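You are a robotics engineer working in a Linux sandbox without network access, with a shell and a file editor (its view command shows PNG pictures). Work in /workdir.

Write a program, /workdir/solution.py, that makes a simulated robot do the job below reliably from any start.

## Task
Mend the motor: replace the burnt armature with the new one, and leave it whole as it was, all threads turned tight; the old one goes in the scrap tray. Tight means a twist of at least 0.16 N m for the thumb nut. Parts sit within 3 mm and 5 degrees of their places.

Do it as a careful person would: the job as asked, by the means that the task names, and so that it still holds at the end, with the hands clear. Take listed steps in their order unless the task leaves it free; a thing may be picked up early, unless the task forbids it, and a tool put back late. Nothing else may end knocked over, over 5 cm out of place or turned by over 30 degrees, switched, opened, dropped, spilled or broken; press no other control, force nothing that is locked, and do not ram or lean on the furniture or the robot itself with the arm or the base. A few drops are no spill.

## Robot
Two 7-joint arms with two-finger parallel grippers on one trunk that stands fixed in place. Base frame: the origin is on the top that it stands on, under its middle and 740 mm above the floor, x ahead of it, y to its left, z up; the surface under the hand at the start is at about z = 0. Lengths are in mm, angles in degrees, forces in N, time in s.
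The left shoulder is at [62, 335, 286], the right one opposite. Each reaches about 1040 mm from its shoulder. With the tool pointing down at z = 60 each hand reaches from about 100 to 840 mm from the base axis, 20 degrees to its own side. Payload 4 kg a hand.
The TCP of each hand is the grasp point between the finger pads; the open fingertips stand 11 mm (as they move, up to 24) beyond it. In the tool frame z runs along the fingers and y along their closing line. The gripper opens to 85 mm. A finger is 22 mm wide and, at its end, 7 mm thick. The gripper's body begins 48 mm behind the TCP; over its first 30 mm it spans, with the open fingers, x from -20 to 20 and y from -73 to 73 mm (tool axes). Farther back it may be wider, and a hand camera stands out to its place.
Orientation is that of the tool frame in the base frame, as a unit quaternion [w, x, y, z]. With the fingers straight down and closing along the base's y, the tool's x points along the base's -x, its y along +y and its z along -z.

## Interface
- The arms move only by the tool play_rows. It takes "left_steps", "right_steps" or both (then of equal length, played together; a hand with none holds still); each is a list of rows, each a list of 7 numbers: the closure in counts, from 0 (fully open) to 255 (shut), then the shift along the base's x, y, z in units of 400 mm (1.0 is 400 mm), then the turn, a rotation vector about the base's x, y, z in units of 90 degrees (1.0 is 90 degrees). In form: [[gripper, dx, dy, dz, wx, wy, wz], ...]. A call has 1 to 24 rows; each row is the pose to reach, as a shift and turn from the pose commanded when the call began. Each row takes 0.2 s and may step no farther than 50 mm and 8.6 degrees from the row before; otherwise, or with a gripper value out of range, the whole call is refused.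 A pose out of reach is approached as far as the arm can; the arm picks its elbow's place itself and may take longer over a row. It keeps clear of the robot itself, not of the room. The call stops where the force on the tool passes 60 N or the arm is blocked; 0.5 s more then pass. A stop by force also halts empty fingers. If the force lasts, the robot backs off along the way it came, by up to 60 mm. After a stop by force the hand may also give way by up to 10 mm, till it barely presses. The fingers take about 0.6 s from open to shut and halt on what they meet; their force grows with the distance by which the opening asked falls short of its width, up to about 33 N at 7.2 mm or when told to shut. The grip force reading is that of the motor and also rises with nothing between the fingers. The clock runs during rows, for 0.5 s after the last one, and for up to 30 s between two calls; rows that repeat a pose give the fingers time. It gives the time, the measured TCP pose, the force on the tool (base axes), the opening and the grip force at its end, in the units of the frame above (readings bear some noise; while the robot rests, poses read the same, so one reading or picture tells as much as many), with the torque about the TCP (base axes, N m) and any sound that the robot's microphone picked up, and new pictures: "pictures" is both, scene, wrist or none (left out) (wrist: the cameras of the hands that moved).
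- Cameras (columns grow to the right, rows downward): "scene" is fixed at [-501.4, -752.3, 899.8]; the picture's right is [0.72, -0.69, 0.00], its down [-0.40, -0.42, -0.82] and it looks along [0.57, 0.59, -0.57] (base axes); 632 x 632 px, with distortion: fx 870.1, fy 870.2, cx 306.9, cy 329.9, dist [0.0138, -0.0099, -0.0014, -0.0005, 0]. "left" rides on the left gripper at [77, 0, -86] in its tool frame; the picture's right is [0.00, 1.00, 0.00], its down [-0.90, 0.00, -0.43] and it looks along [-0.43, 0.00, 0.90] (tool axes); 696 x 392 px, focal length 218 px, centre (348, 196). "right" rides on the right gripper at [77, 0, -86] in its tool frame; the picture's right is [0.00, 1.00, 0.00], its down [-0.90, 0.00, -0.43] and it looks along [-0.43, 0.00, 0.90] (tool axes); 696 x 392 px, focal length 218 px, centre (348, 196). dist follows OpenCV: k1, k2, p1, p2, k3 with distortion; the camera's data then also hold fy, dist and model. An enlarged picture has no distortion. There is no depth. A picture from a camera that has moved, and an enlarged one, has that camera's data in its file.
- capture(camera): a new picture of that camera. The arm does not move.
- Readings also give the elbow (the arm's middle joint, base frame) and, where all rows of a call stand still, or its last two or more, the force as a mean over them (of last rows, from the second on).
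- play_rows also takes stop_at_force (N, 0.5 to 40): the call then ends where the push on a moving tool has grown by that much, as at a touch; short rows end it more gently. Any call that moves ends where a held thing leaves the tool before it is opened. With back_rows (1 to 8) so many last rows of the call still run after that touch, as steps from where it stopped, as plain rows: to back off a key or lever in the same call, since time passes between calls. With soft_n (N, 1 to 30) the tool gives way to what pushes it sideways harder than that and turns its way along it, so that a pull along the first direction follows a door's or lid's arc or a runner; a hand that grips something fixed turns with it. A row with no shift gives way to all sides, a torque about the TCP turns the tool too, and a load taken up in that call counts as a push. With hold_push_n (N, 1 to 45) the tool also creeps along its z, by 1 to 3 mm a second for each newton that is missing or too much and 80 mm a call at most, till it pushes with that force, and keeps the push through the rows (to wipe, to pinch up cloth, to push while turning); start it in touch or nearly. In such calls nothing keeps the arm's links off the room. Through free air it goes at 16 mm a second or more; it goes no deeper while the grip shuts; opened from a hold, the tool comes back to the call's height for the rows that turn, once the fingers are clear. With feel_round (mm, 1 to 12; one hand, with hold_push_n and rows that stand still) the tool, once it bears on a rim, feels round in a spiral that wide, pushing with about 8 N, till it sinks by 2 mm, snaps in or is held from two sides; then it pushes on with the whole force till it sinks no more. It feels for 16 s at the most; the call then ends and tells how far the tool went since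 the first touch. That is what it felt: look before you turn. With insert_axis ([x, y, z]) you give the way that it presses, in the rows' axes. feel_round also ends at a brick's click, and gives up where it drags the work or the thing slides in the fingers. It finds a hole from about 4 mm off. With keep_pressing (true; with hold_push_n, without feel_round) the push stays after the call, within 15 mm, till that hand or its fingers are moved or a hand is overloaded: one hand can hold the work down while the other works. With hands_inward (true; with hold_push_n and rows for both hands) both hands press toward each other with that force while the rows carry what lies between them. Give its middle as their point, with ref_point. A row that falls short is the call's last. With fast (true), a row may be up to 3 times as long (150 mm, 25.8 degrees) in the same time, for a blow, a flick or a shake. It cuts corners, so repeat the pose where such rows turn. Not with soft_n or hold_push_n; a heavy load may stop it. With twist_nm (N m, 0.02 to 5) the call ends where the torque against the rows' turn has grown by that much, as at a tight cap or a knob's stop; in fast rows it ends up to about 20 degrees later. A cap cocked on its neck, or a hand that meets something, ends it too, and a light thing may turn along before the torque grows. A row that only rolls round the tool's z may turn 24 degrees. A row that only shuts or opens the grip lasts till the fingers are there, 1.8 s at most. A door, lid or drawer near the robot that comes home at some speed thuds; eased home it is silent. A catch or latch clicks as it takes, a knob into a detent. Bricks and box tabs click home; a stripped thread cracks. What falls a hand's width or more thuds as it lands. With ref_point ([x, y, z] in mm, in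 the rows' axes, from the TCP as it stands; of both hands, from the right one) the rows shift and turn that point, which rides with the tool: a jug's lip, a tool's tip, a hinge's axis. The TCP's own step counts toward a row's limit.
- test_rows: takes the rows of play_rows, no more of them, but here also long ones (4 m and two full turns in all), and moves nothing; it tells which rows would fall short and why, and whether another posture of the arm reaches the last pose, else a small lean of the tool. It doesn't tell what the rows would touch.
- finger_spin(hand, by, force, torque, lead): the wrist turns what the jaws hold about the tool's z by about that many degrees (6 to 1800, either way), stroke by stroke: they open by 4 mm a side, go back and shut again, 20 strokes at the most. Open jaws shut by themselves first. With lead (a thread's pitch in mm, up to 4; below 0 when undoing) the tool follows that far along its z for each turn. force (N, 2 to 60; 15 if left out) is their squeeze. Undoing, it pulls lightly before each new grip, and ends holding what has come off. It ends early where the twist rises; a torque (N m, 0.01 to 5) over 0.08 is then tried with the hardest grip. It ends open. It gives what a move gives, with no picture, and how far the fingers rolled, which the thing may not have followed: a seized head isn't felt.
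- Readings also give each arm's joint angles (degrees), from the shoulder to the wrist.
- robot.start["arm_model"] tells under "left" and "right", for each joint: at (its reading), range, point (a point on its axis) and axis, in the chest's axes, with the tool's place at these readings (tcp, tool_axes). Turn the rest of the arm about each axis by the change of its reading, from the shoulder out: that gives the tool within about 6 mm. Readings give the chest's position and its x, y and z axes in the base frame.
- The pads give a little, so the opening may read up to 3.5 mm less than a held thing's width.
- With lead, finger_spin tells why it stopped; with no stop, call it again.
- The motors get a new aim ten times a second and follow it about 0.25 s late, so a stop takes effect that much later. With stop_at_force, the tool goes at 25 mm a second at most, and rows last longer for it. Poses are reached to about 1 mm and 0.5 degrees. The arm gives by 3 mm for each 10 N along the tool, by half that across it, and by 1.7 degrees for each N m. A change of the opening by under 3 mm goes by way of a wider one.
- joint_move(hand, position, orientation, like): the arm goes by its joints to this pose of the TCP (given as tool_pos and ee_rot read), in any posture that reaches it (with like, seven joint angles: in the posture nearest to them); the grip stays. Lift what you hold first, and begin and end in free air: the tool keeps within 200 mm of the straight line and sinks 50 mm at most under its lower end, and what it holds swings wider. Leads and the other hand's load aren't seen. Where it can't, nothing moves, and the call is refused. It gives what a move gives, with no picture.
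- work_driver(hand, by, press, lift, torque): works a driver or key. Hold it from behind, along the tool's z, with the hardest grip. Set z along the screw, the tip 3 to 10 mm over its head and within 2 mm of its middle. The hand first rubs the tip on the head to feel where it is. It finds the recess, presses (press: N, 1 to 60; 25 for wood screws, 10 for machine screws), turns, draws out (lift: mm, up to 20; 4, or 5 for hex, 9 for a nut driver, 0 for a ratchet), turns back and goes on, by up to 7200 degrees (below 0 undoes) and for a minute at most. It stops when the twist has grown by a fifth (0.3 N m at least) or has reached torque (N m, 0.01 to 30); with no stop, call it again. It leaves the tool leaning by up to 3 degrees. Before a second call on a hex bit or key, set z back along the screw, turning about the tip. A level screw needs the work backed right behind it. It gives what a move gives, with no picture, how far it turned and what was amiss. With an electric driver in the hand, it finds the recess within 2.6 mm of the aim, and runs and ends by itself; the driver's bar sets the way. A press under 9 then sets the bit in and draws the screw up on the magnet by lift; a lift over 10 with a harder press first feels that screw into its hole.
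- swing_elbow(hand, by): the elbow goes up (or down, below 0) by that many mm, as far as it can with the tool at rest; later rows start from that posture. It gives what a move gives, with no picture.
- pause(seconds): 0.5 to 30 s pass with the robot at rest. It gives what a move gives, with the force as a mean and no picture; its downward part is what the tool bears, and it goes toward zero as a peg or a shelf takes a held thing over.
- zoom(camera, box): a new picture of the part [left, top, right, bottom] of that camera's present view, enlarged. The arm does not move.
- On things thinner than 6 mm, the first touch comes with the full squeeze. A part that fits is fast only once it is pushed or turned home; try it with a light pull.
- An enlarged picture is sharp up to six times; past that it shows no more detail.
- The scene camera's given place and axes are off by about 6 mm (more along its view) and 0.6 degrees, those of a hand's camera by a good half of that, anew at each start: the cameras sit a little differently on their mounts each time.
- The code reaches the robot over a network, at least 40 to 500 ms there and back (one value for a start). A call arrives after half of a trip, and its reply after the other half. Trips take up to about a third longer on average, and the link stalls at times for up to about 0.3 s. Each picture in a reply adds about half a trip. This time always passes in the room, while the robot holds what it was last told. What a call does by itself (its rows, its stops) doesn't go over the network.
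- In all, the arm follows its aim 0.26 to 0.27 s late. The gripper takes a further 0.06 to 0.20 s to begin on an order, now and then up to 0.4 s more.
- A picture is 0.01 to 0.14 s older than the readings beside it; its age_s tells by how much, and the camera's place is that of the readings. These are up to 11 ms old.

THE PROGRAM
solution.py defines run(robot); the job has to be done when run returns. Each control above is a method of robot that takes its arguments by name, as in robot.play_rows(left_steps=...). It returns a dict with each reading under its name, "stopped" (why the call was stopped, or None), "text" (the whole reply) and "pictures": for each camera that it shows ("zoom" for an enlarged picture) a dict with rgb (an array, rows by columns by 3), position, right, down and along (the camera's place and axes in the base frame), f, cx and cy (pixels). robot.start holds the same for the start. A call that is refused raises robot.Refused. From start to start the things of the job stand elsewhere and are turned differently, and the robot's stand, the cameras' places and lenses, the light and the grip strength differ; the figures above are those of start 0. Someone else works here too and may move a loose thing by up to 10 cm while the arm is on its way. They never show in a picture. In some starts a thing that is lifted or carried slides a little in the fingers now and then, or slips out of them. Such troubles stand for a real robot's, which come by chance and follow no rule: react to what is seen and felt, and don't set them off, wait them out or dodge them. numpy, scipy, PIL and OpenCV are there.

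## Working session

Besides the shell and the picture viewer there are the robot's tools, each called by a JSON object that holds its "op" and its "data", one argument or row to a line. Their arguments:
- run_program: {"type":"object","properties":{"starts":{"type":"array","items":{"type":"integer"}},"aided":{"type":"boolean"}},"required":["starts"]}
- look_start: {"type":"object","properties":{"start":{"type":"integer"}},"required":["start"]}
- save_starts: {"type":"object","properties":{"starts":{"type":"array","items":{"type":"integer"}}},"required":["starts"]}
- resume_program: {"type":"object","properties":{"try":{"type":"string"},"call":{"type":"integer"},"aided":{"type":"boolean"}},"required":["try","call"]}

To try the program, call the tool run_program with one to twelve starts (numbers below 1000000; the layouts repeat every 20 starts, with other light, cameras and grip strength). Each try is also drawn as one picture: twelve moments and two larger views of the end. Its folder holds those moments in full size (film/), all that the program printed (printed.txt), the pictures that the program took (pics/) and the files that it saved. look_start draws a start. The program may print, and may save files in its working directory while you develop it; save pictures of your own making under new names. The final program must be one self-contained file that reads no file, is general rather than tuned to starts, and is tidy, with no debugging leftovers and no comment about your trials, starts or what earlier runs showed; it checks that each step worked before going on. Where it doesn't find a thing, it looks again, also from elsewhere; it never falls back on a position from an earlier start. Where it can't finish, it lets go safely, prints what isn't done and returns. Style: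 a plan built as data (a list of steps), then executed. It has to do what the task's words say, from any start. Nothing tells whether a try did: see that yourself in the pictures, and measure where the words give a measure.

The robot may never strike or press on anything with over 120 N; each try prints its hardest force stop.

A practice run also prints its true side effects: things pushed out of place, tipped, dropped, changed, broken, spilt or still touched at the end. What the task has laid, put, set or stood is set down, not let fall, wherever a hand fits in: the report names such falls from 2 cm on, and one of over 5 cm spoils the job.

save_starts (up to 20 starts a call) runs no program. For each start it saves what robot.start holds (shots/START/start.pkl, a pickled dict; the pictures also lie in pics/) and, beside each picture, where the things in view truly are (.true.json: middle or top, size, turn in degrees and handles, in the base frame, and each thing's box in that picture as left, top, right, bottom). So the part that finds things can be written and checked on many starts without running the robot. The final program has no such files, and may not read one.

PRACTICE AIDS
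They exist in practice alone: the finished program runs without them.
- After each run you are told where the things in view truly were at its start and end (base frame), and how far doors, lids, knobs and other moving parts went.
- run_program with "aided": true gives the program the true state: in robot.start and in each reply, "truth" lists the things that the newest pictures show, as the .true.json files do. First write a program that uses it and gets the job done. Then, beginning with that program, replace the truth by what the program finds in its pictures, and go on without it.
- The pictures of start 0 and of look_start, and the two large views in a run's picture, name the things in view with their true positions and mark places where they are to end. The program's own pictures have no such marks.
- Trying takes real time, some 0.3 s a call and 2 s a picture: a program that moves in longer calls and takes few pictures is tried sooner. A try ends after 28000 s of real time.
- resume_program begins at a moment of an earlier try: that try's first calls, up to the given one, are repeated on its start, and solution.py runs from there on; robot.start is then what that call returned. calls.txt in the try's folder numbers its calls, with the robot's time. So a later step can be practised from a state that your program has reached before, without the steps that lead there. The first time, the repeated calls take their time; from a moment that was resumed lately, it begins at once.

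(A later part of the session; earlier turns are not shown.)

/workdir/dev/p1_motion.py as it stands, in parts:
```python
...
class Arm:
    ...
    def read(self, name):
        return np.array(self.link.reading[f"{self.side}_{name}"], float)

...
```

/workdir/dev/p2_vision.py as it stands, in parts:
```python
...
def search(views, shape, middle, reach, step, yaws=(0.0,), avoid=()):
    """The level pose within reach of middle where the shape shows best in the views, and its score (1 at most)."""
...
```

{"op": "run_program", "data": {
  "starts": [32,33],
  "aided": true
}}

```text
start 32: the program ran to its end; ended at 1020 s after 376 calls; force stops 0; side effects: none; picture: runs/016_start32/film.png
truly, at the start (base frame, mm): new armature middle [265.0, -119.0, 59.0], turned -79.0 degrees; end bracket middle [200.0, -60.0, 129.0], turned -90.0 degrees; thumb nut middle [200.0, -24.0, 139.0], turned -90.0 degrees; thumb nut middle [200.0, -96.0, 139.0], turned -90.0 degrees; burnt armature middle [200.0, -60.0, 75.0], turned -90.0 degrees; scrap tray top [177.0, 126.0, 4.0], turned -108.0 degrees; drill motor middle [350.0, 305.0, 53.0], turned 90.0 degrees; motor leaflet middle [562.0, -132.0, 133.0], turned -95.0 degrees; planet carrier middle [270.0, 265.0, 28.0], turned 140.0 degrees; scrap tray middle [177.0, 126.0, 14.0], turned -108.0 degrees; wooden armature block middle [210.0, -215.0, 14.0], turned -90.0 degrees; planet carrier middle [190.0, 265.0, 28.0], turned 115.0 degrees; wooden parts board middle [270.0, 305.0, 28.0], turned -90.0 degrees; thrust washer middle [270.0, 345.0, 27.0], turned 90.0 degrees; output spindle middle [190.0, 345.0, 43.0], turned 90.0 degrees
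truly, at the end (base frame, mm): new armature middle [200.0, -60.0, 75.0], turned 36.0 degrees; end bracket middle [200.0, -60.0, 129.0], turned -90.0 degrees; thumb nut middle [200.0, -24.0, 139.0], turned 126.0 degrees; thumb nut middle [200.0, -96.0, 139.0], turned 125.0 degrees; burnt armature middle [183.0, 115.0, 21.0], turned 77.0 degrees; scrap tray top [177.0, 126.0, 4.0], turned -108.0 degrees; gearbox leaflet middle [549.0, 480.0, 133.0], turned -90.0 degrees; drill motor middle [350.0, 305.0, 53.0], turned 90.0 degrees; thrust washer middle [270.0, 345.0, 27.0], turned 90.0 degrees; motor leaflet middle [562.0, -132.0, 133.0], turned -95.0 degrees; planet carrier middle [270.0, 265.0, 28.0], turned 140.0 degrees; wooden parts board middle [270.0, 305.0, 28.0], turned -90.0 degrees; ring gear middle [335.0, 605.0, 22.0], turned 90.0 degrees; output spindle middle [190.0, 345.0, 43.0], turned 90.0 degrees
The motor is mended.

start 33: the program ran to its end; ended at 815 s after 347 calls; force stops 0; side effects: none; picture: runs/016_start33/film.png
truly, at the start (base frame, mm): new armature middle [131.0, -37.0, 59.0], turned 41.0 degrees; end bracket middle [200.0, -60.0, 129.0], turned -90.0 degrees; thumb nut middle [200.0, -24.0, 139.0], turned -90.0 degrees; thumb nut middle [200.0, -96.0, 139.0], turned -90.0 degrees; burnt armature middle [200.0, -60.0, 75.0], turned -90.0 degrees; scrap tray top [280.0, 86.0, 4.0], turned -97.0 degrees; motor leaflet middle [565.0, 25.0, 133.0], turned -92.0 degrees; wooden armature block middle [210.0, -215.0, 14.0], turned -90.0 degrees; scrap tray middle [280.0, 86.0, 14.0], turned -97.0 degrees; drill motor middle [350.0, 305.0, 53.0], turned 90.0 degrees; planet carrier middle [270.0, 265.0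, 28.0], turned 140.0 degrees
truly, at the end (base frame, mm): new armature middle [200.0, -60.0, 75.0], turned 131.0 degrees; end bracket middle [199.0, -60.0, 129.0], turned -90.0 degrees; thumb nut middle [200.0, -24.0, 139.0], turned 6.0 degrees; thumb nut middle [200.0, -96.0, 139.0], turned 141.0 degrees; burnt armature middle [278.0, 88.0, 21.0], turned -97.0 degrees; scrap tray top [280.0, 86.0, 4.0], turned -97.0 degrees; gearbox leaflet middle [549.0, 480.0, 133.0], turned -90.0 degrees; drill motor middle [350.0, 305.0, 53.0], turned 90.0 degrees; thrust washer middle [270.0, 345.0, 27.0], turned 90.0 degrees; planet carrier middle [270.0, 265.0, 28.0], turned 140.0 degrees; wooden parts board middle [270.0, 305.0, 28.0], turned -90.0 degrees; ring gear middle [335.0, 605.0, 22.0], turned 90.0 degrees; output spindle middle [190.0, 345.0, 43.0], turned 90.0 degrees
The motor is mended.
```

```bash
cd /workdir && cp solution.py dev/sol_016.py && grep -E "==|>|!!" runs/016_start32/log.txt | cut -c1-150 | head -120
```

```text
   0    0.0 == find_motor []
   9   26.9    > search_heights [[206.0, -58.0, 5.0, 92.0, 0.0, 0.0], 0.72]
   9   26.9 == gauge ['left']
  22   64.6    > fit_mount [[78.77, 1.25, -87.41, -19.54, -19.52, 88.78], [199.96, -59.92, 0.0, 89.81, 0.0, 0.0], 0.89]
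  22   64.6 == gauge ['right']
  34   94.8    > fit_mount [[72.46, 2.89, -83.44, -19.76, -20.61, 89.23], [200.14, -60.04, 0.0, 89.26, 0.0, 0.0], 0.81]
  34   94.8 == survey ['new armature']
  42  113.1    > search [[180.0, 126.0, 0.0, 162.0, 0.0, 0.0], 0.94]
  42  113.1 == spot_part ['', 'new armature']
  42  113.1    > search [[262.0, -115.5, 0.0, 0.0, 0.0, 0.0], 0.4]
  42  113.1 == unscrew ['first nut']
  42  113.1 == come_to_nut ['first nut', '']
  43  118.4 == sight ['right', 'first nut', '']
  44  118.4    > search [[201.18, -95.53, 132.0, 89.26, 0.0, 0.0], 0.86]
  44  118.4    > refine [[200.74, -95.78, 132.0, 89.26, 0.0, 0.0], 0.96]
  67  217.2 == comes_off ['right']
  71  231.7 == comes_off ['right']
  72  233.0 == lift ['right', 'first nut']
  74  235.8 == lay_aside ['first nut']
  74  235.8 == take ['first nut']
  74  235.8 == carry ['first nut', '', '']
  76  241.2 == carry ['first nut', '', '']
  79  248.8 == let_go ['first nut', '']
  81  252.7 == unscrew ['second nut']
  81  252.7 == come_to_nut ['second nut', '']
  82  257.5 == sight ['right', 'second nut', '']
  83  257.5    > search [[200.61, -23.04, 132.0, 89.26, 0.0, 0.0], 0.94]
  83  257.5    > refine [[200.76, -23.05, 132.0, 89.26, 0.0, 0.0], 0.94]
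 108  360.0 == comes_off ['right']
 112  374.0 == comes_off ['right']
 113  375.2 == lift ['right', 'second nut']
 115  378.1 == lay_aside ['second nut']
 115  378.1 == take ['second nut']
 115  378.1 == carry ['second nut', '', '']
 117  383.7 == carry ['second nut', '', '']
 120  391.5 == let_go ['second nut', '']
 122  395.4 == lay_aside ['end bracket']
 122  395.4 == take ['end bracket']
 123  398.0 == sight ['right', 'end bracket', '']
 124  398.0    > search [[199.64, -59.04, 122.0, 90.76, 0.0, 0.0], 0.79]
 124  398.0    > refine [[199.43, -59.52, 122.0, 89.46, 0.0, 0.0], 0.88]
 124  398.0 == lower_round ['right', 'end bracket']
 126  402.1 == sight ['right', 'end bracket', '']
 127  402.1    > search [[199.43, -59.52, 122.0, 89.46, 0.0, 0.0], 0.73]
 127  402.1    > refine [[199.61, -59.75, 122.0, 89.53, 0.0, 0.0], 0.81]
 132  409.1 == close_on ['right', 'end bracket']
 133  410.5 == lift ['right', 'end bracket']
 135  414.2 == carry ['end bracket', '', '']
 137  417.0 == carry ['end bracket', '', '']
 140  424.6 == let_go ['end bracket', '']
 142  428.6 == survey ['new armature']
 150  443.7    > search [[180.0, 126.0, 0.0, 162.0, 0.0, 0.0], 0.95]
 150  443.7 == spot_part ['', 'new armature']
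 150  443.7    > search [[263.5, -115.5, 0.0, 0.0, 0.0, 0.0], 0.44]
 150  443.7 == scrap []
 150  443.7 == take ['burnt armature']
 151  449.8 == sight ['right', 'burnt armature', '']
 152  449.8    > search [[199.14, -60.04, 16.0, 89.26, 0.0, 0.0], 0.75]
 152  449.8    > refine [[199.05, -60.06, 16.0, 89.26, 0.0, 0.0], 0.9]
 152  449.8 == lower_round ['right', 'burnt armature']
 157  458.7 == sight ['right', 'burnt armature', '']
 158  458.7    > search [[199.55, -59.06, 16.0, 89.26, 0.0, 0.0], 0.56]
 158  458.7    > refine [[199.36, -59.16, 16.0, 89.26, 0.0, 0.0], 0.82]
 163  465.8 == close_on ['right', 'burnt armature']
 164  467.2 == lift ['right', 'burnt armature']
 166  474.2 == way_into_tray ['right', '']
 166  474.2 == carry ['burnt armature', '', '', '']
 171  491.1 == let_go ['burnt armature', '']
 174  497.2 == refit ['new armature']
 174  497.2 == seat ['new armature', '']
 174  497.2 == take ['new armature']
 177  507.1 == sight ['right', 'new armature', '']
 178  507.1    > search [[265.5, -117.5, 0.0, 0.0, 0.0, 0.0], 0.84]
 178  507.1    > refine [[265.71, -117.99, 0.0, 0.0, 0.0, 0.0], 0.9]
 178  507.1 == lower_round ['right', 'new armature']
 184  517.4 == sight ['right', 'new armature', '']
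 185  517.4    > search [[265.71, -118.49, 0.0, 0.0, 0.0, 0.0], 0.69]
 185  517.4    > refine [[265.66, -118.7, 0.0, 0.0, 0.0, 0.0], 0.92]
 189  523.2 == close_on ['right', 'new armature']
 190  524.8 == lift ['right', 'new armature']
 191  527.2 == carry ['new armature', '', '']
 192  532.1 == sight_in_hand ['new armature']
 192  532.1 == sight ['right', 'new armature', '']
 193  532.1    > search [[199.8, -60.7, 161.5, 104.35, 0.0, 0.0], 0.59]
 193  532.1    > refine [[199.77, -60.49, 161.5, 104.35, 0.0, 0.0], 0.83]
 205  572.8 == let_go ['new armature', '']
 207  577.5 == sight ['right', 'new armature', '']
 208  577.5    > search [[199.14, -60.04, 16.0, 89.26, 0.0, 0.0], 0.82]
 208  577.5    > refine [[199.46, -59.85, 16.0, 89.26, 0.0, 0.0], 0.92]
 208  577.5 == refit ['end bracket']
 208  577.5 == seat ['end bracket', '']
 208  577.5 == take ['end bracket']
 209  581.1 == sight ['right', 'end bracket', '']
 210  581.1    > search [[339.9, -229.6, 0.0, 64.8, 0.0, 0.0], 0.98]
 210  581.1    > refine [[339.7, -229.49, 0.0, 64.33, 0.0, 0.0], 0.99]
 210  581.1 == lower_round ['right', 'end bracket']
 214  588.6 == sight ['right', 'end bracket', '']
 215  588.6    > search [[344.7, -228.49, 0.0, 71.83, 0.0, 0.0], 0.07]
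 215  588.6    > refine [[344.45, -228.42, 0.0, 72.59, 0.0, 0.0], 0.06]
 216  591.8 == survey ['end bracket']
 224  607.1    > search [[180.0, 126.0, 0.0, 162.0, 0.0, 0.0], 0.91]
 224  607.1 == spot_part ['', 'end bracket']
 224  607.1    > search [[290.5, -303.0, 0.0, 63.0, 0.0, 0.0], 0.45]
 228  625.6 == sight ['left', 'end bracket', '']
 229  625.6    > search [[293.5, -307.0, 0.0, 64.5, 0.0, 0.0], 0.97]
 229  625.6    > refine [[293.7, -307.01, 0.0, 64.05, 0.0, 0.0], 0.98]
 229  625.6 == lower_round ['left', 'end bracket']
 235  635.7 == sight ['left', 'end bracket', '']
 236  635.7    > search [[293.7, -305.01, 0.0, 64.05, 0.0, 0.0], 0.94]
 236  635.7    > refine [[293.7, -305.05, 0.0, 64.09, 0.0, 0.0], 0.89]
 241  642.8 == close_on ['left', 'end bracket']
 242  644.4 == lift ['left', 'end bracket']
 243  646.9 == carry ['end bracket', '', '']
 244  649.8 == sight_in_hand ['end bracket']
 244  649.8 == sight ['left', 'end bracket', '']
 245  649.8    > search [[200.3, -60.2, 162.7, 89.22, 0.0, 0.0], 0.84]
 245  649.8    > refine [[200.17, -59.89, 162.7, 88.87, 0.0, 0.0], 0.76]
 253  662.8 == let_go ['end bracket', '']
 255  666.4 == sight ['left', 'end bracket', '']
 256  666.4    > search [[200.14, -59.54, 122.0, 89.26, 0.0, 0.0], 0.78]
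```

View /workdir/runs/016_start32/film.png

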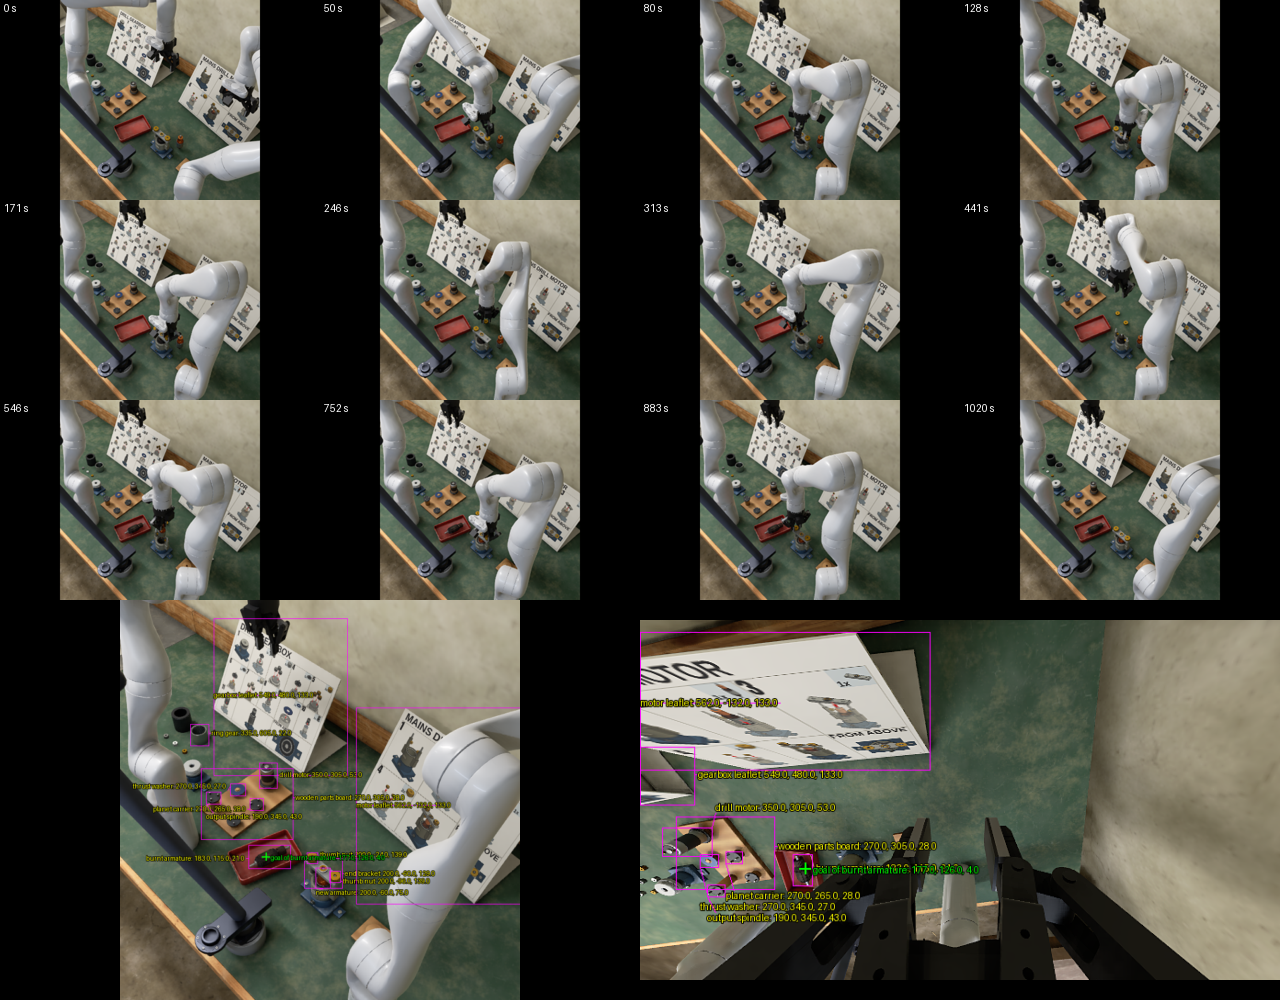

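```bash
cd /workdir && ls -l --time-style=full-iso runs/016_start3{2,3}/{log.txt,film.png} | cut -c30-; awk '$1>=192 && $1<=216' runs/016_start32/log.txt | grep -vE "scrap tray|thumb nut|burnt|==|view" | cut -c1-330
```

```text
566 1970-01-01 00:00:00.000000000 +0000 runs/016_start32/film.png
785 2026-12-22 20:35:19.784545812 +0000 runs/016_start32/log.txt
774 1970-01-01 00:00:00.000000000 +0000 runs/016_start33/film.png
509 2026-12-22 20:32:42.799185668 +0000 runs/016_start33/log.txt
 192  532.1     play_ r 19  [200.3, -59.7, 273.5] F [0.8, 0.6, -3.4] T [0.0, 0.0, 0.0] gap 22.7 39.7 J [38.0, 3.0, -25.0, 110.0, 2.0, 67.0, 25.0]  
 192  532.1         T new armature [200.0, -61.0, 221.0] 26.0 1
 192  532.1         T end bracket [341.0, -230.0, 7.0] -115.0 0
 193  532.1         T new armature [201.0, -61.0, 221.0] 26.0 1
 193  532.1         T end bracket [341.0, -230.0, 7.0] -115.0 0
 193  532.1    > search [[199.8, -60.7, 161.5, 104.35, 0.0, 0.0], 0.59]
 193  532.1    > refine [[199.77, -60.49, 161.5, 104.35, 0.0, 0.0], 0.83]
 194  534.0     play_ r 1  [200.5, -59.8, 273.6] F [-0.6, 0.0, -3.6] T [0.03, 0.01, -0.02] gap 22.7 39.6 J [38.0, 3.0, -25.0, 110.0, 2.0, 67.0, 25.0]  
 194  534.0         T new armature [201.0, -61.0, 221.0] 26.0 1
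 194  534.0         T end bracket [341.0, -230.0, 7.0] -115.0 0
 195  535.3     play_ r 1  [201.1, -58.8, 273.6] F [0.0, 0.0, -3.2] T [0.02, 0.0, -0.02] gap 22.7 39.9 J [38.0, 3.0, -25.0, 110.0, 2.0, 67.0, 25.0]  
 195  535.3         T new armature [201.0, -60.0, 221.0] 26.0 1
 195  535.3         T end bracket [341.0, -230.0, 7.0] -115.0 0
 196  536.5     play_ r 1  [200.1, -59.8, 273.4] F [-0.6, -0.1, -2.4] T [0.03, -0.01, 0.0] gap 22.7 39.9 J [38.0, 3.0, -25.0, 110.0, 2.0, 67.0, 25.0]  
 196  536.5         T new armature [201.0, -61.0, 221.0] 26.0 1
 196  536.5         T end bracket [341.0, -230.0, 7.0] -115.0 0
 197  537.8     play_ r 1  [201.1, -59.0, 273.5] F [-0.1, 0.4, -3.6] T [-0.04, -0.02, 0.01] gap 22.7 40.0 J [38.0, 3.0, -25.0, 110.0, 2.0, 67.0, 25.0]  
 197  537.8         T new armature [201.0, -60.0, 221.0] 26.0 1
 197  537.8         T end bracket [341.0, -230.0, 7.0] -115.0 0
 198  539.0     play_ r 1  [201.1, -59.1, 273.6] F [-1.1, 0.2, -3.0] T [0.01, 0.0, 0.02] gap 22.7 39.8 J [38.0, 3.0, -25.0, 110.0, 2.0, 67.0, 25.0]  
 198  539.0         T new armature [201.0, -60.0, 221.0] 26.0 1
 198  539.0         T end bracket [341.0, -230.0, 7.0] -115.0 0
 199  543.2     play_ r 16 {'stop_at_force': 4.0} [200.1, -58.4, 210.9] F [-0.5, 1.1, -3.2] T [-0.02, -0.02, -0.04] gap 22.7 40.0 J [40.0, 8.0, -26.0, 118.0, 5.0, 55.0, 22.0]  
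 199  543.2         T new armature [200.0, -59.0, 158.0] 26.0 1
 199  543.2         T end bracket [341.0, -230.0, 7.0] -115.0 0
 200  544.4     play_ r 1  [201.1, -59.0, 211.1] F [-0.1, -0.3, -3.4] T [0.02, -0.01, 0.01] gap 22.7 39.9 J [40.0, 8.0, -26.0, 118.0, 4.0, 55.0, 22.0]  
 200  544.4         T new armature [201.0, -60.0, 159.0] 26.0 1
 200  544.4         T end bracket [341.0, -230.0, 7.0] -115.0 0
 201  545.6     play_ r 1  [200.5, -59.6, 211.0] F [0.8, 0.0, -3.3] T [0.01, 0.01, -0.02] gap 22.7 40.4 J [40.0, 8.0, -26.0, 118.0, 4.0, 55.0, 22.0]  
 201  545.6         T new armature [201.0, -61.0, 159.0] 26.0 1
 201  545.6         T end bracket [341.0, -230.0, 7.0] -115.0 0
 202  546.8     play_ r 1  [200.8, -59.4, 210.5] F [-1.4, -0.1, -4.2] T [0.03, 0.01, 0.03] gap 22.7 39.9 J [40.0, 8.0, -26.0, 118.0, 4.0, 55.0, 22.0]  
 202  546.8         T new armature [201.0, -60.0, 158.0] 26.0 1
 202  546.8         T end bracket [341.0, -230.0, 7.0] -115.0 0
 203  552.7     play_ r 24 {'stop_at_force': 4.0} [200.5, -59.6, 140.1] F [0.1, 1.0, -2.7] T [0.03, 0.08, 0.02] gap 22.7 39.6 J [42.0, 16.0, -24.0, 125.0, 10.0, 40.0, 16.0]  
 203  552.7         T new armature [201.0, -60.0, 88.0] 26.0 0
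 203  552.7         T end bracket [341.0, -230.0, 7.0] -115.0 0
 204  554.1     play_ r 6 {'stop_at_force': 4.0} [200.9, -58.7, 139.9] F [0.2, 0.2, -3.0] T [0.01, 0.03, 0.0] gap 22.7 40.0 J [43.0, 17.0, -24.0, 125.0, 10.0, 40.0, 16.0] stopped in row 2 (right hand): the force on the tool changed by as much as was asked; the  
 204  554.1         T new armature [201.0, -60.0, 88.0] 26.0 0
 204  554.1         T end bracket [341.0, -230.0, 7.0] -115.0 0
 205  572.8     play_ r 2 {'hold_push_n': 8.0, 'feel_round': 4.0} [199.8, -61.3, 126.9] F [0.9, 2.5, 4.7] T [0.16, -0.03, 0.03] gap 22.5 39.9 J [42.0, 18.0, -25.0, 127.0, 13.0, 36.0, 17.0]  ['the right tool went since the first touch: [-1.0, -2.8, -0.4]']
 205  572.8         T new armature [200.0, -61.0, 75.0] 36.0 2
 205  572.8         T end bracket [341.0, -230.0, 7.0] -115.0 0
 206  575.1     play_ r 1  [199.8, -61.3, 126.9] F [0.1, -0.6, 0.4] T [-0.02, -0.01, 0.02] gap 35.1 0.0 J [42.0, 18.0, -25.0, 127.0, 13.0, 36.0, 17.0]  
 206  575.1         T new armature [200.0, -60.0, 75.0] 36.0 0
 206  575.1         T end bracket [341.0, -230.0, 7.0] -115.0 0
 207  577.5     play_ r 7  [200.1, -63.6, 187.4] F [-0.8, -0.1, 0.2] T [0.02, 0.02, 0.0] gap 35.3 0.1 J [38.0, 10.0, -28.0, 122.0, 6.0, 49.0, 24.0]  
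 207  577.5         T new armature [200.0, -60.0, 75.0] 36.0 0
 207  577.5         T end bracket [341.0, -230.0, 7.0] -115.0 0
 208  577.5         T new armature [200.0, -60.0, 75.0] 36.0 0
 208  577.5         T end bracket [341.0, -230.0, 7.0] -115.0 0
 208  577.5    > search [[199.14, -60.04, 16.0, 89.26, 0.0, 0.0], 0.82]
 208  577.5    > refine [[199.46, -59.85, 16.0, 89.26, 0.0, 0.0], 0.92]
 209  581.1     play_ r 8  [339.1, -233.1, 187.5] F [0.1, -0.1, 0.1] T [-0.02, 0.03, 0.03] gap 41.9 0.0 J [10.0, 9.0, -10.0, 122.0, 2.0, 50.0, 44.0]  
 209  581.1         T new armature [200.0, -60.0, 75.0] 36.0 0
 209  581.1         T end bracket [341.0, -230.0, 7.0] -115.0 0
 210  581.1         T new armature [200.0, -60.0, 75.0] 36.0 0
 210  581.1         T end bracket [341.0, -230.0, 7.0] -115.0 0
 210  581.1    > search [[339.9, -229.6, 0.0, 64.8, 0.0, 0.0], 0.98]
 210  581.1    > refine [[339.7, -229.49, 0.0, 64.33, 0.0, 0.0], 0.99]
 211  584.2     play_ r 6  [339.9, -230.6, 43.2] F [-0.2, -1.3, 0.3] T [0.02, -0.02, 0.01] gap 41.9 0.1 J [15.0, 30.0, -6.0, 133.0, 9.0, 18.0, 35.0]  
 211  584.2         T new armature [200.0, -60.0, 75.0] 36.0 0
 211  584.2         T end bracket [305.0, -288.0, 7.0] -115.0 0
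 212  585.4     play_ r 1  [339.9, -229.0, 42.6] F [0.5, -1.0, -0.4] T [-0.02, -0.03, -0.03] gap 41.9 0.0 J [16.0, 30.0, -5.0, 133.0, 9.0, 18.0, 35.0]  
 212  585.4         T new armature [200.0, -60.0, 75.0] 36.0 0
 212  585.4         T end bracket [294.0, -306.0, 7.0] -116.0 0
 213  586.6     play_ r 1  [339.6, -229.7, 42.5] F [0.2, -0.4, 0.3] T [-0.01, -0.01, -0.04] gap 41.9 0.0 J [16.0, 30.0, -5.0, 133.0, 9.0, 18.0, 35.0]  
 213  586.6         T new armature [200.0, -60.0, 75.0] 36.0 0
 213  586.6         T end bracket [294.0, -306.0, 7.0] -116.0 0
 214  588.6     play_ r 5 {'stop_at_force': 6.0} [338.0, -230.0, 22.6] F [-0.4, 0.3, -0.1] T [0.01, 0.02, 0.0] gap 41.9 0.2 J [17.0, 33.0, -4.0, 134.0, 10.0, 14.0, 34.0]  
 214  588.6         T new armature [200.0, -60.0, 75.0] 36.0 0
 214  588.6         T end bracket [294.0, -306.0, 7.0] -116.0 0
 215  588.6         T new armature [200.0, -60.0, 75.0] 36.0 0
 215  588.6         T end bracket [294.0, -306.0, 7.0] -116.0 0
 215  588.6    > search [[344.7, -228.49, 0.0, 71.83, 0.0, 0.0], 0.07]
 215  588.6    > refine [[344.45, -228.42, 0.0, 72.59, 0.0, 0.0], 0.06]
 216  591.8     play_ r 7  [339.2, -230.4, 187.9] F [1.0, 0.5, 0.4] T [-0.01, -0.02, 0.0] gap 41.9 0.1 J [9.0, 9.0, -12.0, 122.0, 3.0, 50.0, 42.0]  
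 216  591.8         T new armature [200.0, -60.0, 75.0] 36.0 0
 216  591.8         T end bracket [294.0, -306.0, 7.0] -116.0 0
```

```bash
cd /workdir && grep -E "== (screw_on|tighten|clear)" runs/016_start33/log.txt; n=$(grep -m1 "== screw_on" runs/016_start33/log.txt | awk '{print $1}'); m=$(grep "== screw_on" runs/016_start33/log.txt | tail -1 | awk '{print $1}'); awk -v n=$n -v m=$m '$1>=n && $1<=m' runs/016_start33/log.txt | grep -vE " T (scrap|new|burnt|end|thumb)|view|search" | sed -E 's/\{.(stop_at_force|twist_nm).: ([0-9.]+)\}/\2/' | cut -c1-200
```

```text
 234  521.5 == screw_on ['first nut']
 277  653.7 == tighten ['first nut']
 291  670.1 == screw_on ['second nut']
 333  796.6 == tighten ['second nut']
 345  810.5 == clear []
 234  521.5    > refine [[198.8, -59.85, 122.0, 89.78, 0.0, 0.0], 0.83]
 234  521.5 == screw_on ['first nut']
 234  521.5 == seat ['first nut', '']
 234  521.5 == take ['first nut']
 235  524.2     play_ r 8  [335.5, -130.8, 188.9] F [-0.4, 0.1, -0.3] T [-0.03, -0.01, -0.01] gap 39.1 0.0 J [32.0, 13.0, -4.0, 115.0, 1.0, 52.0, 8.0]  
 235  524.2 == sight ['right', 'first nut', '']
 236  524.2    > refine [[334.64, -130.59, 0.0, 50.97, 0.0, 0.0], 0.98]
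 236  524.2 == lower_round ['right', 'first nut']
 237  526.4     play_ r 6  [335.1, -132.0, 43.9] F [0.0, 0.4, 0.4] T [0.0, 0.0, 0.03] gap 39.1 0.0 J [34.0, 32.0, -3.0, 126.0, 4.0, 22.0, 6.0]  
 238  527.3     play_ r 1  [335.2, -130.5, 44.0] F [0.0, 0.0, 0.2] T [0.02, 0.04, 0.05] gap 39.1 0.0 J [34.0, 32.0, -3.0, 126.0, 4.0, 22.0, 5.0]  
 239  528.2     play_ r 1  [335.2, -130.6, 43.9] F [-0.5, 0.2, 0.1] T [-0.03, -0.01, 0.0] gap 39.1 0.0 J [34.0, 32.0, -3.0, 126.0, 4.0, 22.0, 5.0]  
 240  529.0     play_ r 1  [334.1, -130.1, 43.8] F [-0.4, 0.7, 0.0] T [0.03, -0.02, 0.02] gap 39.1 0.0 J [34.0, 32.0, -3.0, 126.0, 4.0, 22.0, 5.0]  
 241  529.9     play_ r 1  [334.4, -129.7, 45.1] F [0.3, 1.1, -0.5] T [-0.01, 0.03, 0.01] gap 39.1 0.1 J [34.0, 32.0, -3.0, 126.0, 4.0, 23.0, 5.0]  
 242  531.4     play_ r 4 6.0 [333.9, -130.3, 29.2] F [0.2, -0.4, 0.6] T [-0.03, -0.02, 0.02] gap 39.1 0.1 J [34.0, 34.0, -2.0, 127.0, 4.0, 20.0, 5.0]  
 242  531.4 == sight ['right', 'first nut', '']
 243  531.4    > refine [[334.1, -130.2, 0.0, 50.97, 0.0, 0.0], 0.94]
 244  532.7     play_ r 1  [333.7, -130.4, 29.1] F [0.4, -0.1, -0.4] T [-0.03, 0.03, -0.03] gap 27.0 0.0 J [34.0, 34.0, -2.0, 127.0, 4.0, 20.0, 5.0]  
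 244  532.7 == close_on ['right', 'first nut']
 245  534.0     play_ r 1  [333.7, -130.4, 29.1] F [0.6, -0.1, -0.5] T [0.02, 0.01, 0.03] gap 23.4 44.7 J [34.0, 34.0, -2.0, 127.0, 4.0, 20.0, 5.0]  
 245  534.0 == lift ['right', 'first nut']
 246  536.0     play_ r 7  [334.2, -129.4, 189.6] F [0.0, -0.4, -1.3] T [-0.01, -0.01, -0.01] gap 23.4 44.7 J [32.0, 13.0, -5.0, 116.0, 2.0, 51.0, 7.0]  
 246  536.0 == carry ['first nut', '', '']
 247  537.7     play_ r 5  [197.5, -95.7, 190.1] F [-0.7, 0.5, 0.0] T [-0.03, 0.01, 0.04] gap 23.4 44.7 J [45.0, 5.0, -16.0, 126.0, 2.0, 49.0, -3.0]  
 247  537.7 == sight_in_hand ['first nut']
 247  537.7 == sight ['right', 'first nut', '']
 248  537.7    > refine [[197.75, -94.62, 162.1, 65.06, 0.0, 0.0], 0.83]
 249  538.9     play_ r 1  [199.5, -96.8, 190.9] F [-0.4, -0.2, 0.4] T [0.02, 0.0, 0.0] gap 23.4 45.1 J [44.0, 5.0, -16.0, 126.0, 2.0, 49.0, -2.0]  
 250  540.3     play_ r 4 4.0 [199.4, -97.0, 175.3] F [1.1, -0.2, -0.7] T [-0.04, 0.03, 0.0] gap 23.4 45.0 J [45.0, 7.0, -16.0, 127.0, 3.0, 46.0, -3.0]  
 251  542.6     play_ r 9 4.0 [199.9, -96.3, 167.0] F [-0.4, 1.0, -0.5] T [0.05, -0.06, -0.01] gap 23.4 44.9 J [45.0, 8.0, -16.0, 128.0, 3.0, 44.0, -3.0] stopped in row 8 (right hand): the force on th
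 251  542.6 == let_go ['first nut', '']
 252  544.2     play_ r 1  [199.8, -97.5, 167.2] F [-0.2, -0.6, 0.8] T [-0.01, -0.02, 0.02] gap 35.3 0.1 J [45.0, 8.0, -16.0, 128.0, 3.0, 44.0, -3.0]  
 253  545.2     play_ r 1  [199.8, -97.5, 167.2] F [0.9, -0.8, 0.0] T [0.02, 0.0, -0.02] gap 35.3 0.1 J [45.0, 8.0, -16.0, 128.0, 3.0, 44.0, -3.0]  
 254  546.1     play_ r 1  [200.0, -95.4, 167.2] F [0.7, 0.5, 0.2] T [-0.01, -0.02, 0.0] gap 35.3 0.1 J [45.0, 8.0, -16.0, 128.0, 3.0, 44.0, -3.0]  
 255  547.0     play_ r 1  [199.0, -96.3, 167.0] F [-0.6, 0.7, 0.7] T [-0.01, -0.01, 0.0] gap 35.3 0.1 J [45.0, 8.0, -16.0, 128.0, 3.0, 44.0, -3.0]  
 256  547.9     play_ r 1  [200.6, -96.4, 167.1] F [-0.1, -0.4, 0.5] T [0.01, 0.01, -0.01] gap 35.3 0.0 J [45.0, 8.0, -16.0, 128.0, 3.0, 44.0, -3.0]  
 257  548.8     play_ r 1  [199.9, -95.5, 167.2] F [0.1, 0.7, 0.0] T [0.0, -0.01, -0.04] gap 35.3 0.2 J [45.0, 8.0, -16.0, 128.0, 3.0, 44.0, -3.0]  
 258  552.9     play_ r 13  [198.7, -95.9, 166.7] F [-0.2, -2.3, -0.4] T [-0.06, -0.01, 0.01] gap 22.9 45.0 J [28.0, 10.0, -35.0, 128.0, 8.0, 44.0, 111.0]  
 259  557.7     play_ r 20 0.15 [200.8, -97.1, 166.2] F [3.5, -3.8, 0.8] T [-0.05, -0.15, 0.05] gap 22.9 44.8 J [70.0, 7.0, 13.0, 129.0, -2.0, 44.0, -117.0]  
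 260  564.2     play_ r 22  [199.8, -96.0, 166.5] F [1.0, -1.4, -0.3] T [-0.07, 0.0, 0.0] gap 22.9 44.1 J [16.0, 13.0, -50.0, 128.0, 14.0, 45.0, 105.0]  
 261  569.0     play_ r 20 0.15 [200.2, -96.0, 165.6] F [1.6, -3.6, 2.3] T [-0.04, -0.02, 0.03] gap 22.9 44.6 J [70.0, 7.0, 13.0, 129.0, -2.0, 43.0, -116.0]  
 262  575.3     play_ r 22  [200.2, -95.8, 165.2] F [0.0, -2.2, -0.1] T [-0.02, -0.01, 0.0] gap 22.9 45.4 J [17.0, 13.0, -49.0, 128.0, 14.0, 45.0, 105.0]  
 263  580.0     play_ r 20 0.15 [200.1, -95.7, 164.7] F [0.3, -0.5, 0.3] T [-0.01, 0.02, 0.01] gap 22.9 44.9 J [70.0, 8.0, 12.0, 129.0, -2.0, 43.0, -116.0]  
 264  586.4     play_ r 22  [200.1, -95.8, 164.8] F [0.1, -2.6, 0.9] T [-0.1, 0.03, 0.03] gap 22.9 45.2 J [16.0, 13.0, -50.0, 128.0, 14.0, 45.0, 104.0]  
 265  591.1     play_ r 20 0.15 [200.0, -96.3, 163.9] F [2.5, -2.2, 0.9] T [0.01, -0.01, 0.04] gap 22.9 44.6 J [71.0, 8.0, 13.0, 130.0, -2.0, 43.0, -117.0]  
 266  597.0     play_ r 22  [199.6, -96.0, 163.5] F [-0.5, -2.6, 0.3] T [-0.08, 0.0, 0.03] gap 22.9 44.9 J [16.0, 13.0, -49.0, 128.0, 14.0, 44.0, 104.0]  
 267  601.7     play_ r 20 0.15 [200.3, -96.4, 163.0] F [2.9, -2.5, 0.3] T [-0.02, -0.02, -0.03] gap 22.9 44.6 J [66.0, 8.0, 8.0, 129.0, -2.0, 43.0, -118.0]  
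 268  607.7     play_ r 22  [199.3, -95.9, 162.9] F [0.4, -2.7, 1.3] T [-0.06, -0.02, 0.01] gap 22.9 44.7 J [18.0, 13.0, -47.0, 128.0, 13.0, 44.0, 106.0]  
 269  612.4     play_ r 20 0.15 [200.4, -96.6, 162.4] F [3.4, -3.0, 0.4] T [0.01, 0.0, 0.01] gap 22.9 45.0 J [68.0, 8.0, 10.0, 130.0, -2.0, 43.0, -118.0]  
 270  618.5     play_ r 22  [199.8, -95.8, 162.0] F [0.9, -2.0, 0.9] T [-0.08, -0.07, -0.02] gap 22.9 45.0 J [21.0, 12.0, -44.0, 128.0, 12.0, 44.0, 106.0]  
 271  623.3     play_ r 20 0.15 [200.1, -96.5, 161.3] F [0.2, -3.6, 0.6] T [0.04, -0.1, 0.01] gap 22.9 45.1 J [68.0, 8.0, 11.0, 130.0, -2.0, 43.0, -117.0]  
 272  629.9     play_ r 22  [199.5, -95.8, 161.9] F [-0.8, -0.4, -0.2] T [-0.07, 0.01, -0.03] gap 22.9 45.0 J [23.0, 12.0, -41.0, 128.0, 12.0, 44.0, 107.0]  
 273  634.6     play_ r 20 0.15 [200.4, -96.4, 161.6] F [2.4, -2.8, 3.3] T [-0.02, -0.03, 0.02] gap 22.9 44.8 J [66.0, 8.0, 8.0, 130.0, -2.0, 42.0, -118.0]  
 274  641.2     play_ r 22  [199.5, -95.8, 161.4] F [-0.2, -2.5, -0.6] T [0.0, 0.13, -0.01] gap 22.9 45.0 J [20.0, 13.0, -45.0, 128.0, 13.0, 44.0, 106.0]  
 275  645.9     play_ r 20 0.15 [200.1, -96.5, 160.9] F [1.8, -2.0, 2.8] T [0.02, -0.05, 0.06] gap 22.9 45.2 J [68.0, 8.0, 10.0, 130.0, -2.0, 42.0, -117.0]  
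 276  652.5     play_ r 22  [199.5, -95.9, 160.0] F [-0.2, -2.5, 0.8] T [-0.03, 0.0, 0.02] gap 22.9 45.2 J [22.0, 12.0, -42.0, 128.0, 12.0, 43.0, 107.0]  
 277  653.7     play_ r 20 0.15 [199.1, -95.6, 160.0] F [-0.7, -0.9, 0.0] T [-0.1, 0.02, -0.05] gap 22.9 44.5 J [25.0, 12.0, -39.0, 128.0, 11.0, 43.0, 92.0] stopped in row 3 (right hand): the torque g
 277  653.7 == tighten ['first nut']
 278  654.8     play_ r 1  [199.1, -95.6, 160.0] F [0.3, 0.1, 0.5] T [0.02, -0.01, 0.01] gap 34.4 0.0 J [25.0, 12.0, -39.0, 128.0, 11.0, 43.0, 93.0]  
 279  655.7     play_ r 1  [200.8, -95.7, 159.9] F [0.0, -0.3, -0.7] T [0.04, -0.01, 0.01] gap 34.4 0.1 J [25.0, 12.0, -39.0, 128.0, 11.0, 43.0, 93.0]  
 280  656.5     play_ r 1  [199.9, -96.3, 159.8] F [0.3, 0.2, -0.4] T [-0.01, 0.0, -0.01] gap 34.4 0.1 J [25.0, 12.0, -39.0, 128.0, 11.0, 43.0, 93.0]  
 281  657.5     play_ r 1  [198.6, -96.2, 158.6] F [-1.2, -0.1, -0.6] T [0.0, 0.03, -0.01] gap 34.4 0.0 J [25.0, 12.0, -39.0, 128.0, 11.0, 43.0, 92.0]  
 282  658.4     play_ r 1  [200.7, -95.7, 159.9] F [-0.3, -0.9, 0.3] T [0.02, 0.0, 0.01] gap 34.4 0.1 J [25.0, 12.0, -39.0, 128.0, 11.0, 43.0, 93.0]  
 283  661.1     play_ r 6  [199.7, -95.4, 158.8] F [-0.4, -0.8, 0.8] T [-0.02, -0.02, -0.05] gap 24.2 44.3 J [32.0, 11.0, -30.0, 128.0, 8.0, 43.0, 51.0]  
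 284  662.7     play_ r 1  [199.7, -95.4, 158.8] F [1.5, 0.2, -4.5] T [-0.03, -0.05, 0.17] gap 24.2 44.7 J [33.0, 11.0, -30.0, 129.0, 8.0, 42.0, 48.0]  
 285  663.6     play_ r 1  [199.8, -95.4, 158.8] F [0.8, 1.4, -4.6] T [0.0, 0.08, 0.23] gap 24.2 44.7 J [33.0, 10.0, -29.0, 129.0, 8.0, 42.0, 44.0]  
 286  664.5     play_ r 1  [199.8, -95.3, 159.0] F [1.6, -0.9, -5.1] T [-0.04, 0.01, 0.19] gap 24.2 44.8 J [34.0, 10.0, -28.0, 129.0, 7.0, 42.0, 40.0]  
 287  665.4     play_ r 1  [200.0, -95.7, 159.0] F [-0.7, 0.1, -1.5] T [0.03, 0.03, 0.12] gap 23.4 44.7 J [34.0, 10.0, -28.0, 129.0, 7.0, 42.0, 37.0]  
 288  666.3     play_ r 1  [200.1, -96.0, 159.3] F [-1.2, 0.0, -1.5] T [0.04, 0.02, 0.17] gap 23.5 44.3 J [35.0, 10.0, -27.0, 129.0, 7.0, 42.0, 33.0]  
 289  667.1     play_ r 1  [200.1, -95.9, 159.3] F [0.1, -0.8, -1.6] T [-0.03, -0.02, 0.34] gap 23.5 44.4 J [35.0, 10.0, -26.0, 129.0, 7.0, 42.0, 30.0]  
 290  669.0     play_ r 1  [200.0, -96.1, 159.1] F [0.1, -0.1, -0.1] T [-0.01, -0.04, 0.01] gap 34.3 0.1 J [36.0, 10.0, -26.0, 129.0, 6.0, 42.0, 29.0]  
 291  670.1     play_ r 2  [200.2, -95.5, 190.2] F [-0.3, 0.7, 0.2] T [0.0, 0.01, -0.01] gap 34.3 0.0 J [34.0, 6.0, -27.0, 125.0, 4.0, 49.0, 32.0]  
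 291  670.1 == screw_on ['second nut']
 291  670.1 == seat ['second nut', '']
 291  670.1 == take ['second nut']
```

```bash
cd /workdir && cat > dev/tight.py <<'E'
import re,sys
for d in sys.argv[1:]:
    L=open(d+'/log.txt').read().split('\n'); mode=None; out=[]
    for i,l in enumerate(L):
        m=re.search(r'== (\w+) \[.(\w+)?',l)
        if m and m[1] in('tighten','screw_on','clear','unscrew'):
            if out: print(d[-7:],' '.join(out)); out=[]
            mode=m[1]; which=m[2]
        m=re.search(r'play_ r (\d+).* \[(.*?)\] F .* T \[.*?, .*?, (.*?)\] gap (\S+) (\S+) J',l)
        if m and (mode=='tighten' or (mode=='screw_on' and 'torque' in l)) and float(m[5])>10:
            y=float(m[2].split(',')[1]); yaw=''
            for k in L[i+1:i+9]:
                t=re.search(r'T thumb nut \[(.*?)\] (\S+)',k)
                if t and abs(float(t[1].split(',')[1])-y)<5 and k.split()[0]==l.split()[0]: yaw=t[2][:-2]
            out.append(f'{m[3]}@{yaw}'+(f'(stop {m[5]}N)' if 'torque' in l else ''))
E
python3 dev/tight.py runs/016_start32 runs/016_start33; grep -E "> (fit_mount|search_h)" runs/016_start33/log.txt; grep -A1 -E "== spot_part" runs/016_start33/log.txt | grep search; grep -E "> refine" runs/016_start33/log.txt | awk '{print $NF}' | tr '\n' ' '; awk '$1>=166 && $1<=174' runs/016_start32/log.txt | grep -E "play|burnt" | cut -c1-220
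```

```text
start32 -0.15@131(stop 40.6N)
start32 -0.06@131 0.13@131 0.26@128 0.27@126
start32 -0.16@129(stop 39.5N)
start32 -0.01@130 0.14@129 0.01@129 0.25@129 0.26@126
start33 -0.05@149(stop 44.5N)
start33 -0.05@150 0.17@146 0.23@143 0.19@143 0.12@142 0.17@142 0.34@141
start33 -0.14@11(stop 44.6N)
start33 -0.01@12 0.13@11 0.16@11 0.14@9 0.36@6
  10   25.0    > search_heights [[194.0, -62.0, -10.0, 88.0, 0.0, 0.0], 0.71]
  23   57.5    > fit_mount [[75.84, 2.03, -88.44, -20.03, -19.67, 88.2], [199.97, -59.94, 0.0, 90.04, 0.0, 0.0], 0.89]
  35   83.2    > fit_mount [[80.07, -1.47, -94.31, -19.84, -19.93, 88.3], [199.86, -59.86, 0.0, 89.81, 0.0, 0.0], 0.9]
  43   98.7    > search [[130.0, -36.0, 0.0, 0.0, 0.0, 0.0], 0.7]
 153  400.9    > search [[130.0, -36.0, 0.0, 0.0, 0.0, 0.0], 0.71]
0.92] 0.9] 0.86] 0.71] 0.83] 0.8] 0.9] 0.87] 0.83] 0.95] 0.95] 0.85] 0.78] 0.83] 0.98] 0.94] 0.83] 0.96] 0.92] 0.92]  166  474.2     play_ r 3  [198.9, -58.0, 271.9] F [-0.4, 0.5, -3.1] T [-0.01, 0.02, 0.04] gap 23.0 39.9 J [32.0, 4.0, -32.0, 110.0, 2.0, 67.0, 24.0]  
 166  474.2         T burnt armature [199.0, -58.0, 220.0] -90.0 1
 166  474.2 == carry ['burnt armature', '', '', '']
 167  478.1     play_ r 14  [164.9, 130.2, 272.8] F [0.6, 0.0, -3.2] T [0.0, -0.09, 0.02] gap 23.0 40.2 J [36.0, 32.0, -44.0, 83.0, -1.0, 71.0, 87.0]  
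 167  478.1         T burnt armature [146.0, 137.0, 224.0] -17.0 23
 168  480.5     play_ r 7  [166.1, 129.5, 122.8] F [-0.3, 0.4, -2.0] T [-0.03, -0.07, 0.02] gap 23.0 39.8 J [38.0, 43.0, -40.0, 96.0, 5.0, 49.0, 89.0]  
 168  480.5         T burnt armature [148.0, 136.0, 74.0] -17.0 23
 169  483.5     play_ r 13 {'stop_at_force': 2.5} [165.7, 130.5, 108.1] F [-0.2, -0.4, -2.1] T [-0.02, -0.09, 0.0] gap 23.0 39.4 J [39.0, 44.0, -39.0, 97.0, 6.0, 47.0, 89.0] stopped in row 10 (right hand): the force on t
 169  483.5         T burnt armature [147.0, 137.0, 59.0] -17.0 23
 170  485.3     play_ r 1  [165.6, 130.5, 108.2] F [-0.2, 0.7, -2.3] T [-0.05, -0.06, 0.01] gap 23.0 13.4 J [39.0, 44.0, -39.0, 97.0, 6.0, 47.0, 89.0]  
 170  485.3         T burnt armature [147.0, 137.0, 59.0] -17.0 23
 171  491.1     play_ r 24 {'stop_at_force': 12.0} [223.1, 112.0, 42.4] F [0.6, -2.5, 7.7] T [-0.02, 0.17, 0.05] gap 23.0 13.7 J [34.0, 53.0, -37.0, 96.0, 10.0, 43.0, 95.0]  
 171  491.1         T burnt armature [186.0, 124.0, 21.0] 79.0 90
 171  491.1 == let_go ['burnt armature', '']
 172  492.9     play_ r 1  [222.9, 112.0, 42.6] F [-0.1, -0.7, 0.3] T [-0.01, -0.03, -0.02] gap 34.8 0.2 J [34.0, 53.0, -37.0, 96.0, 10.0, 43.0, 95.0]  
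 172  492.9         T burnt armature [183.0, 117.0, 21.0] 75.0 90
 173  495.0     play_ r 5  [240.9, 106.4, 85.5] F [0.3, 0.5, 0.0] T [0.01, 0.0, 0.03] gap 34.8 0.1 J [31.0, 49.0, -39.0, 94.0, 8.0, 50.0, 96.0]  
 173  495.0         T burnt armature [183.0, 115.0, 21.0] 77.0 90
 174  497.2     play_ r 6  [240.9, 105.7, 221.3] F [0.1, 0.8, 0.3] T [0.0, 0.01, -0.01] gap 34.8 0.1 J [28.0, 38.0, -44.0, 85.0, 4.0, 68.0, 94.0]  
 174  497.2         T burnt armature [183.0, 115.0, 21.0] 77.0 90
```

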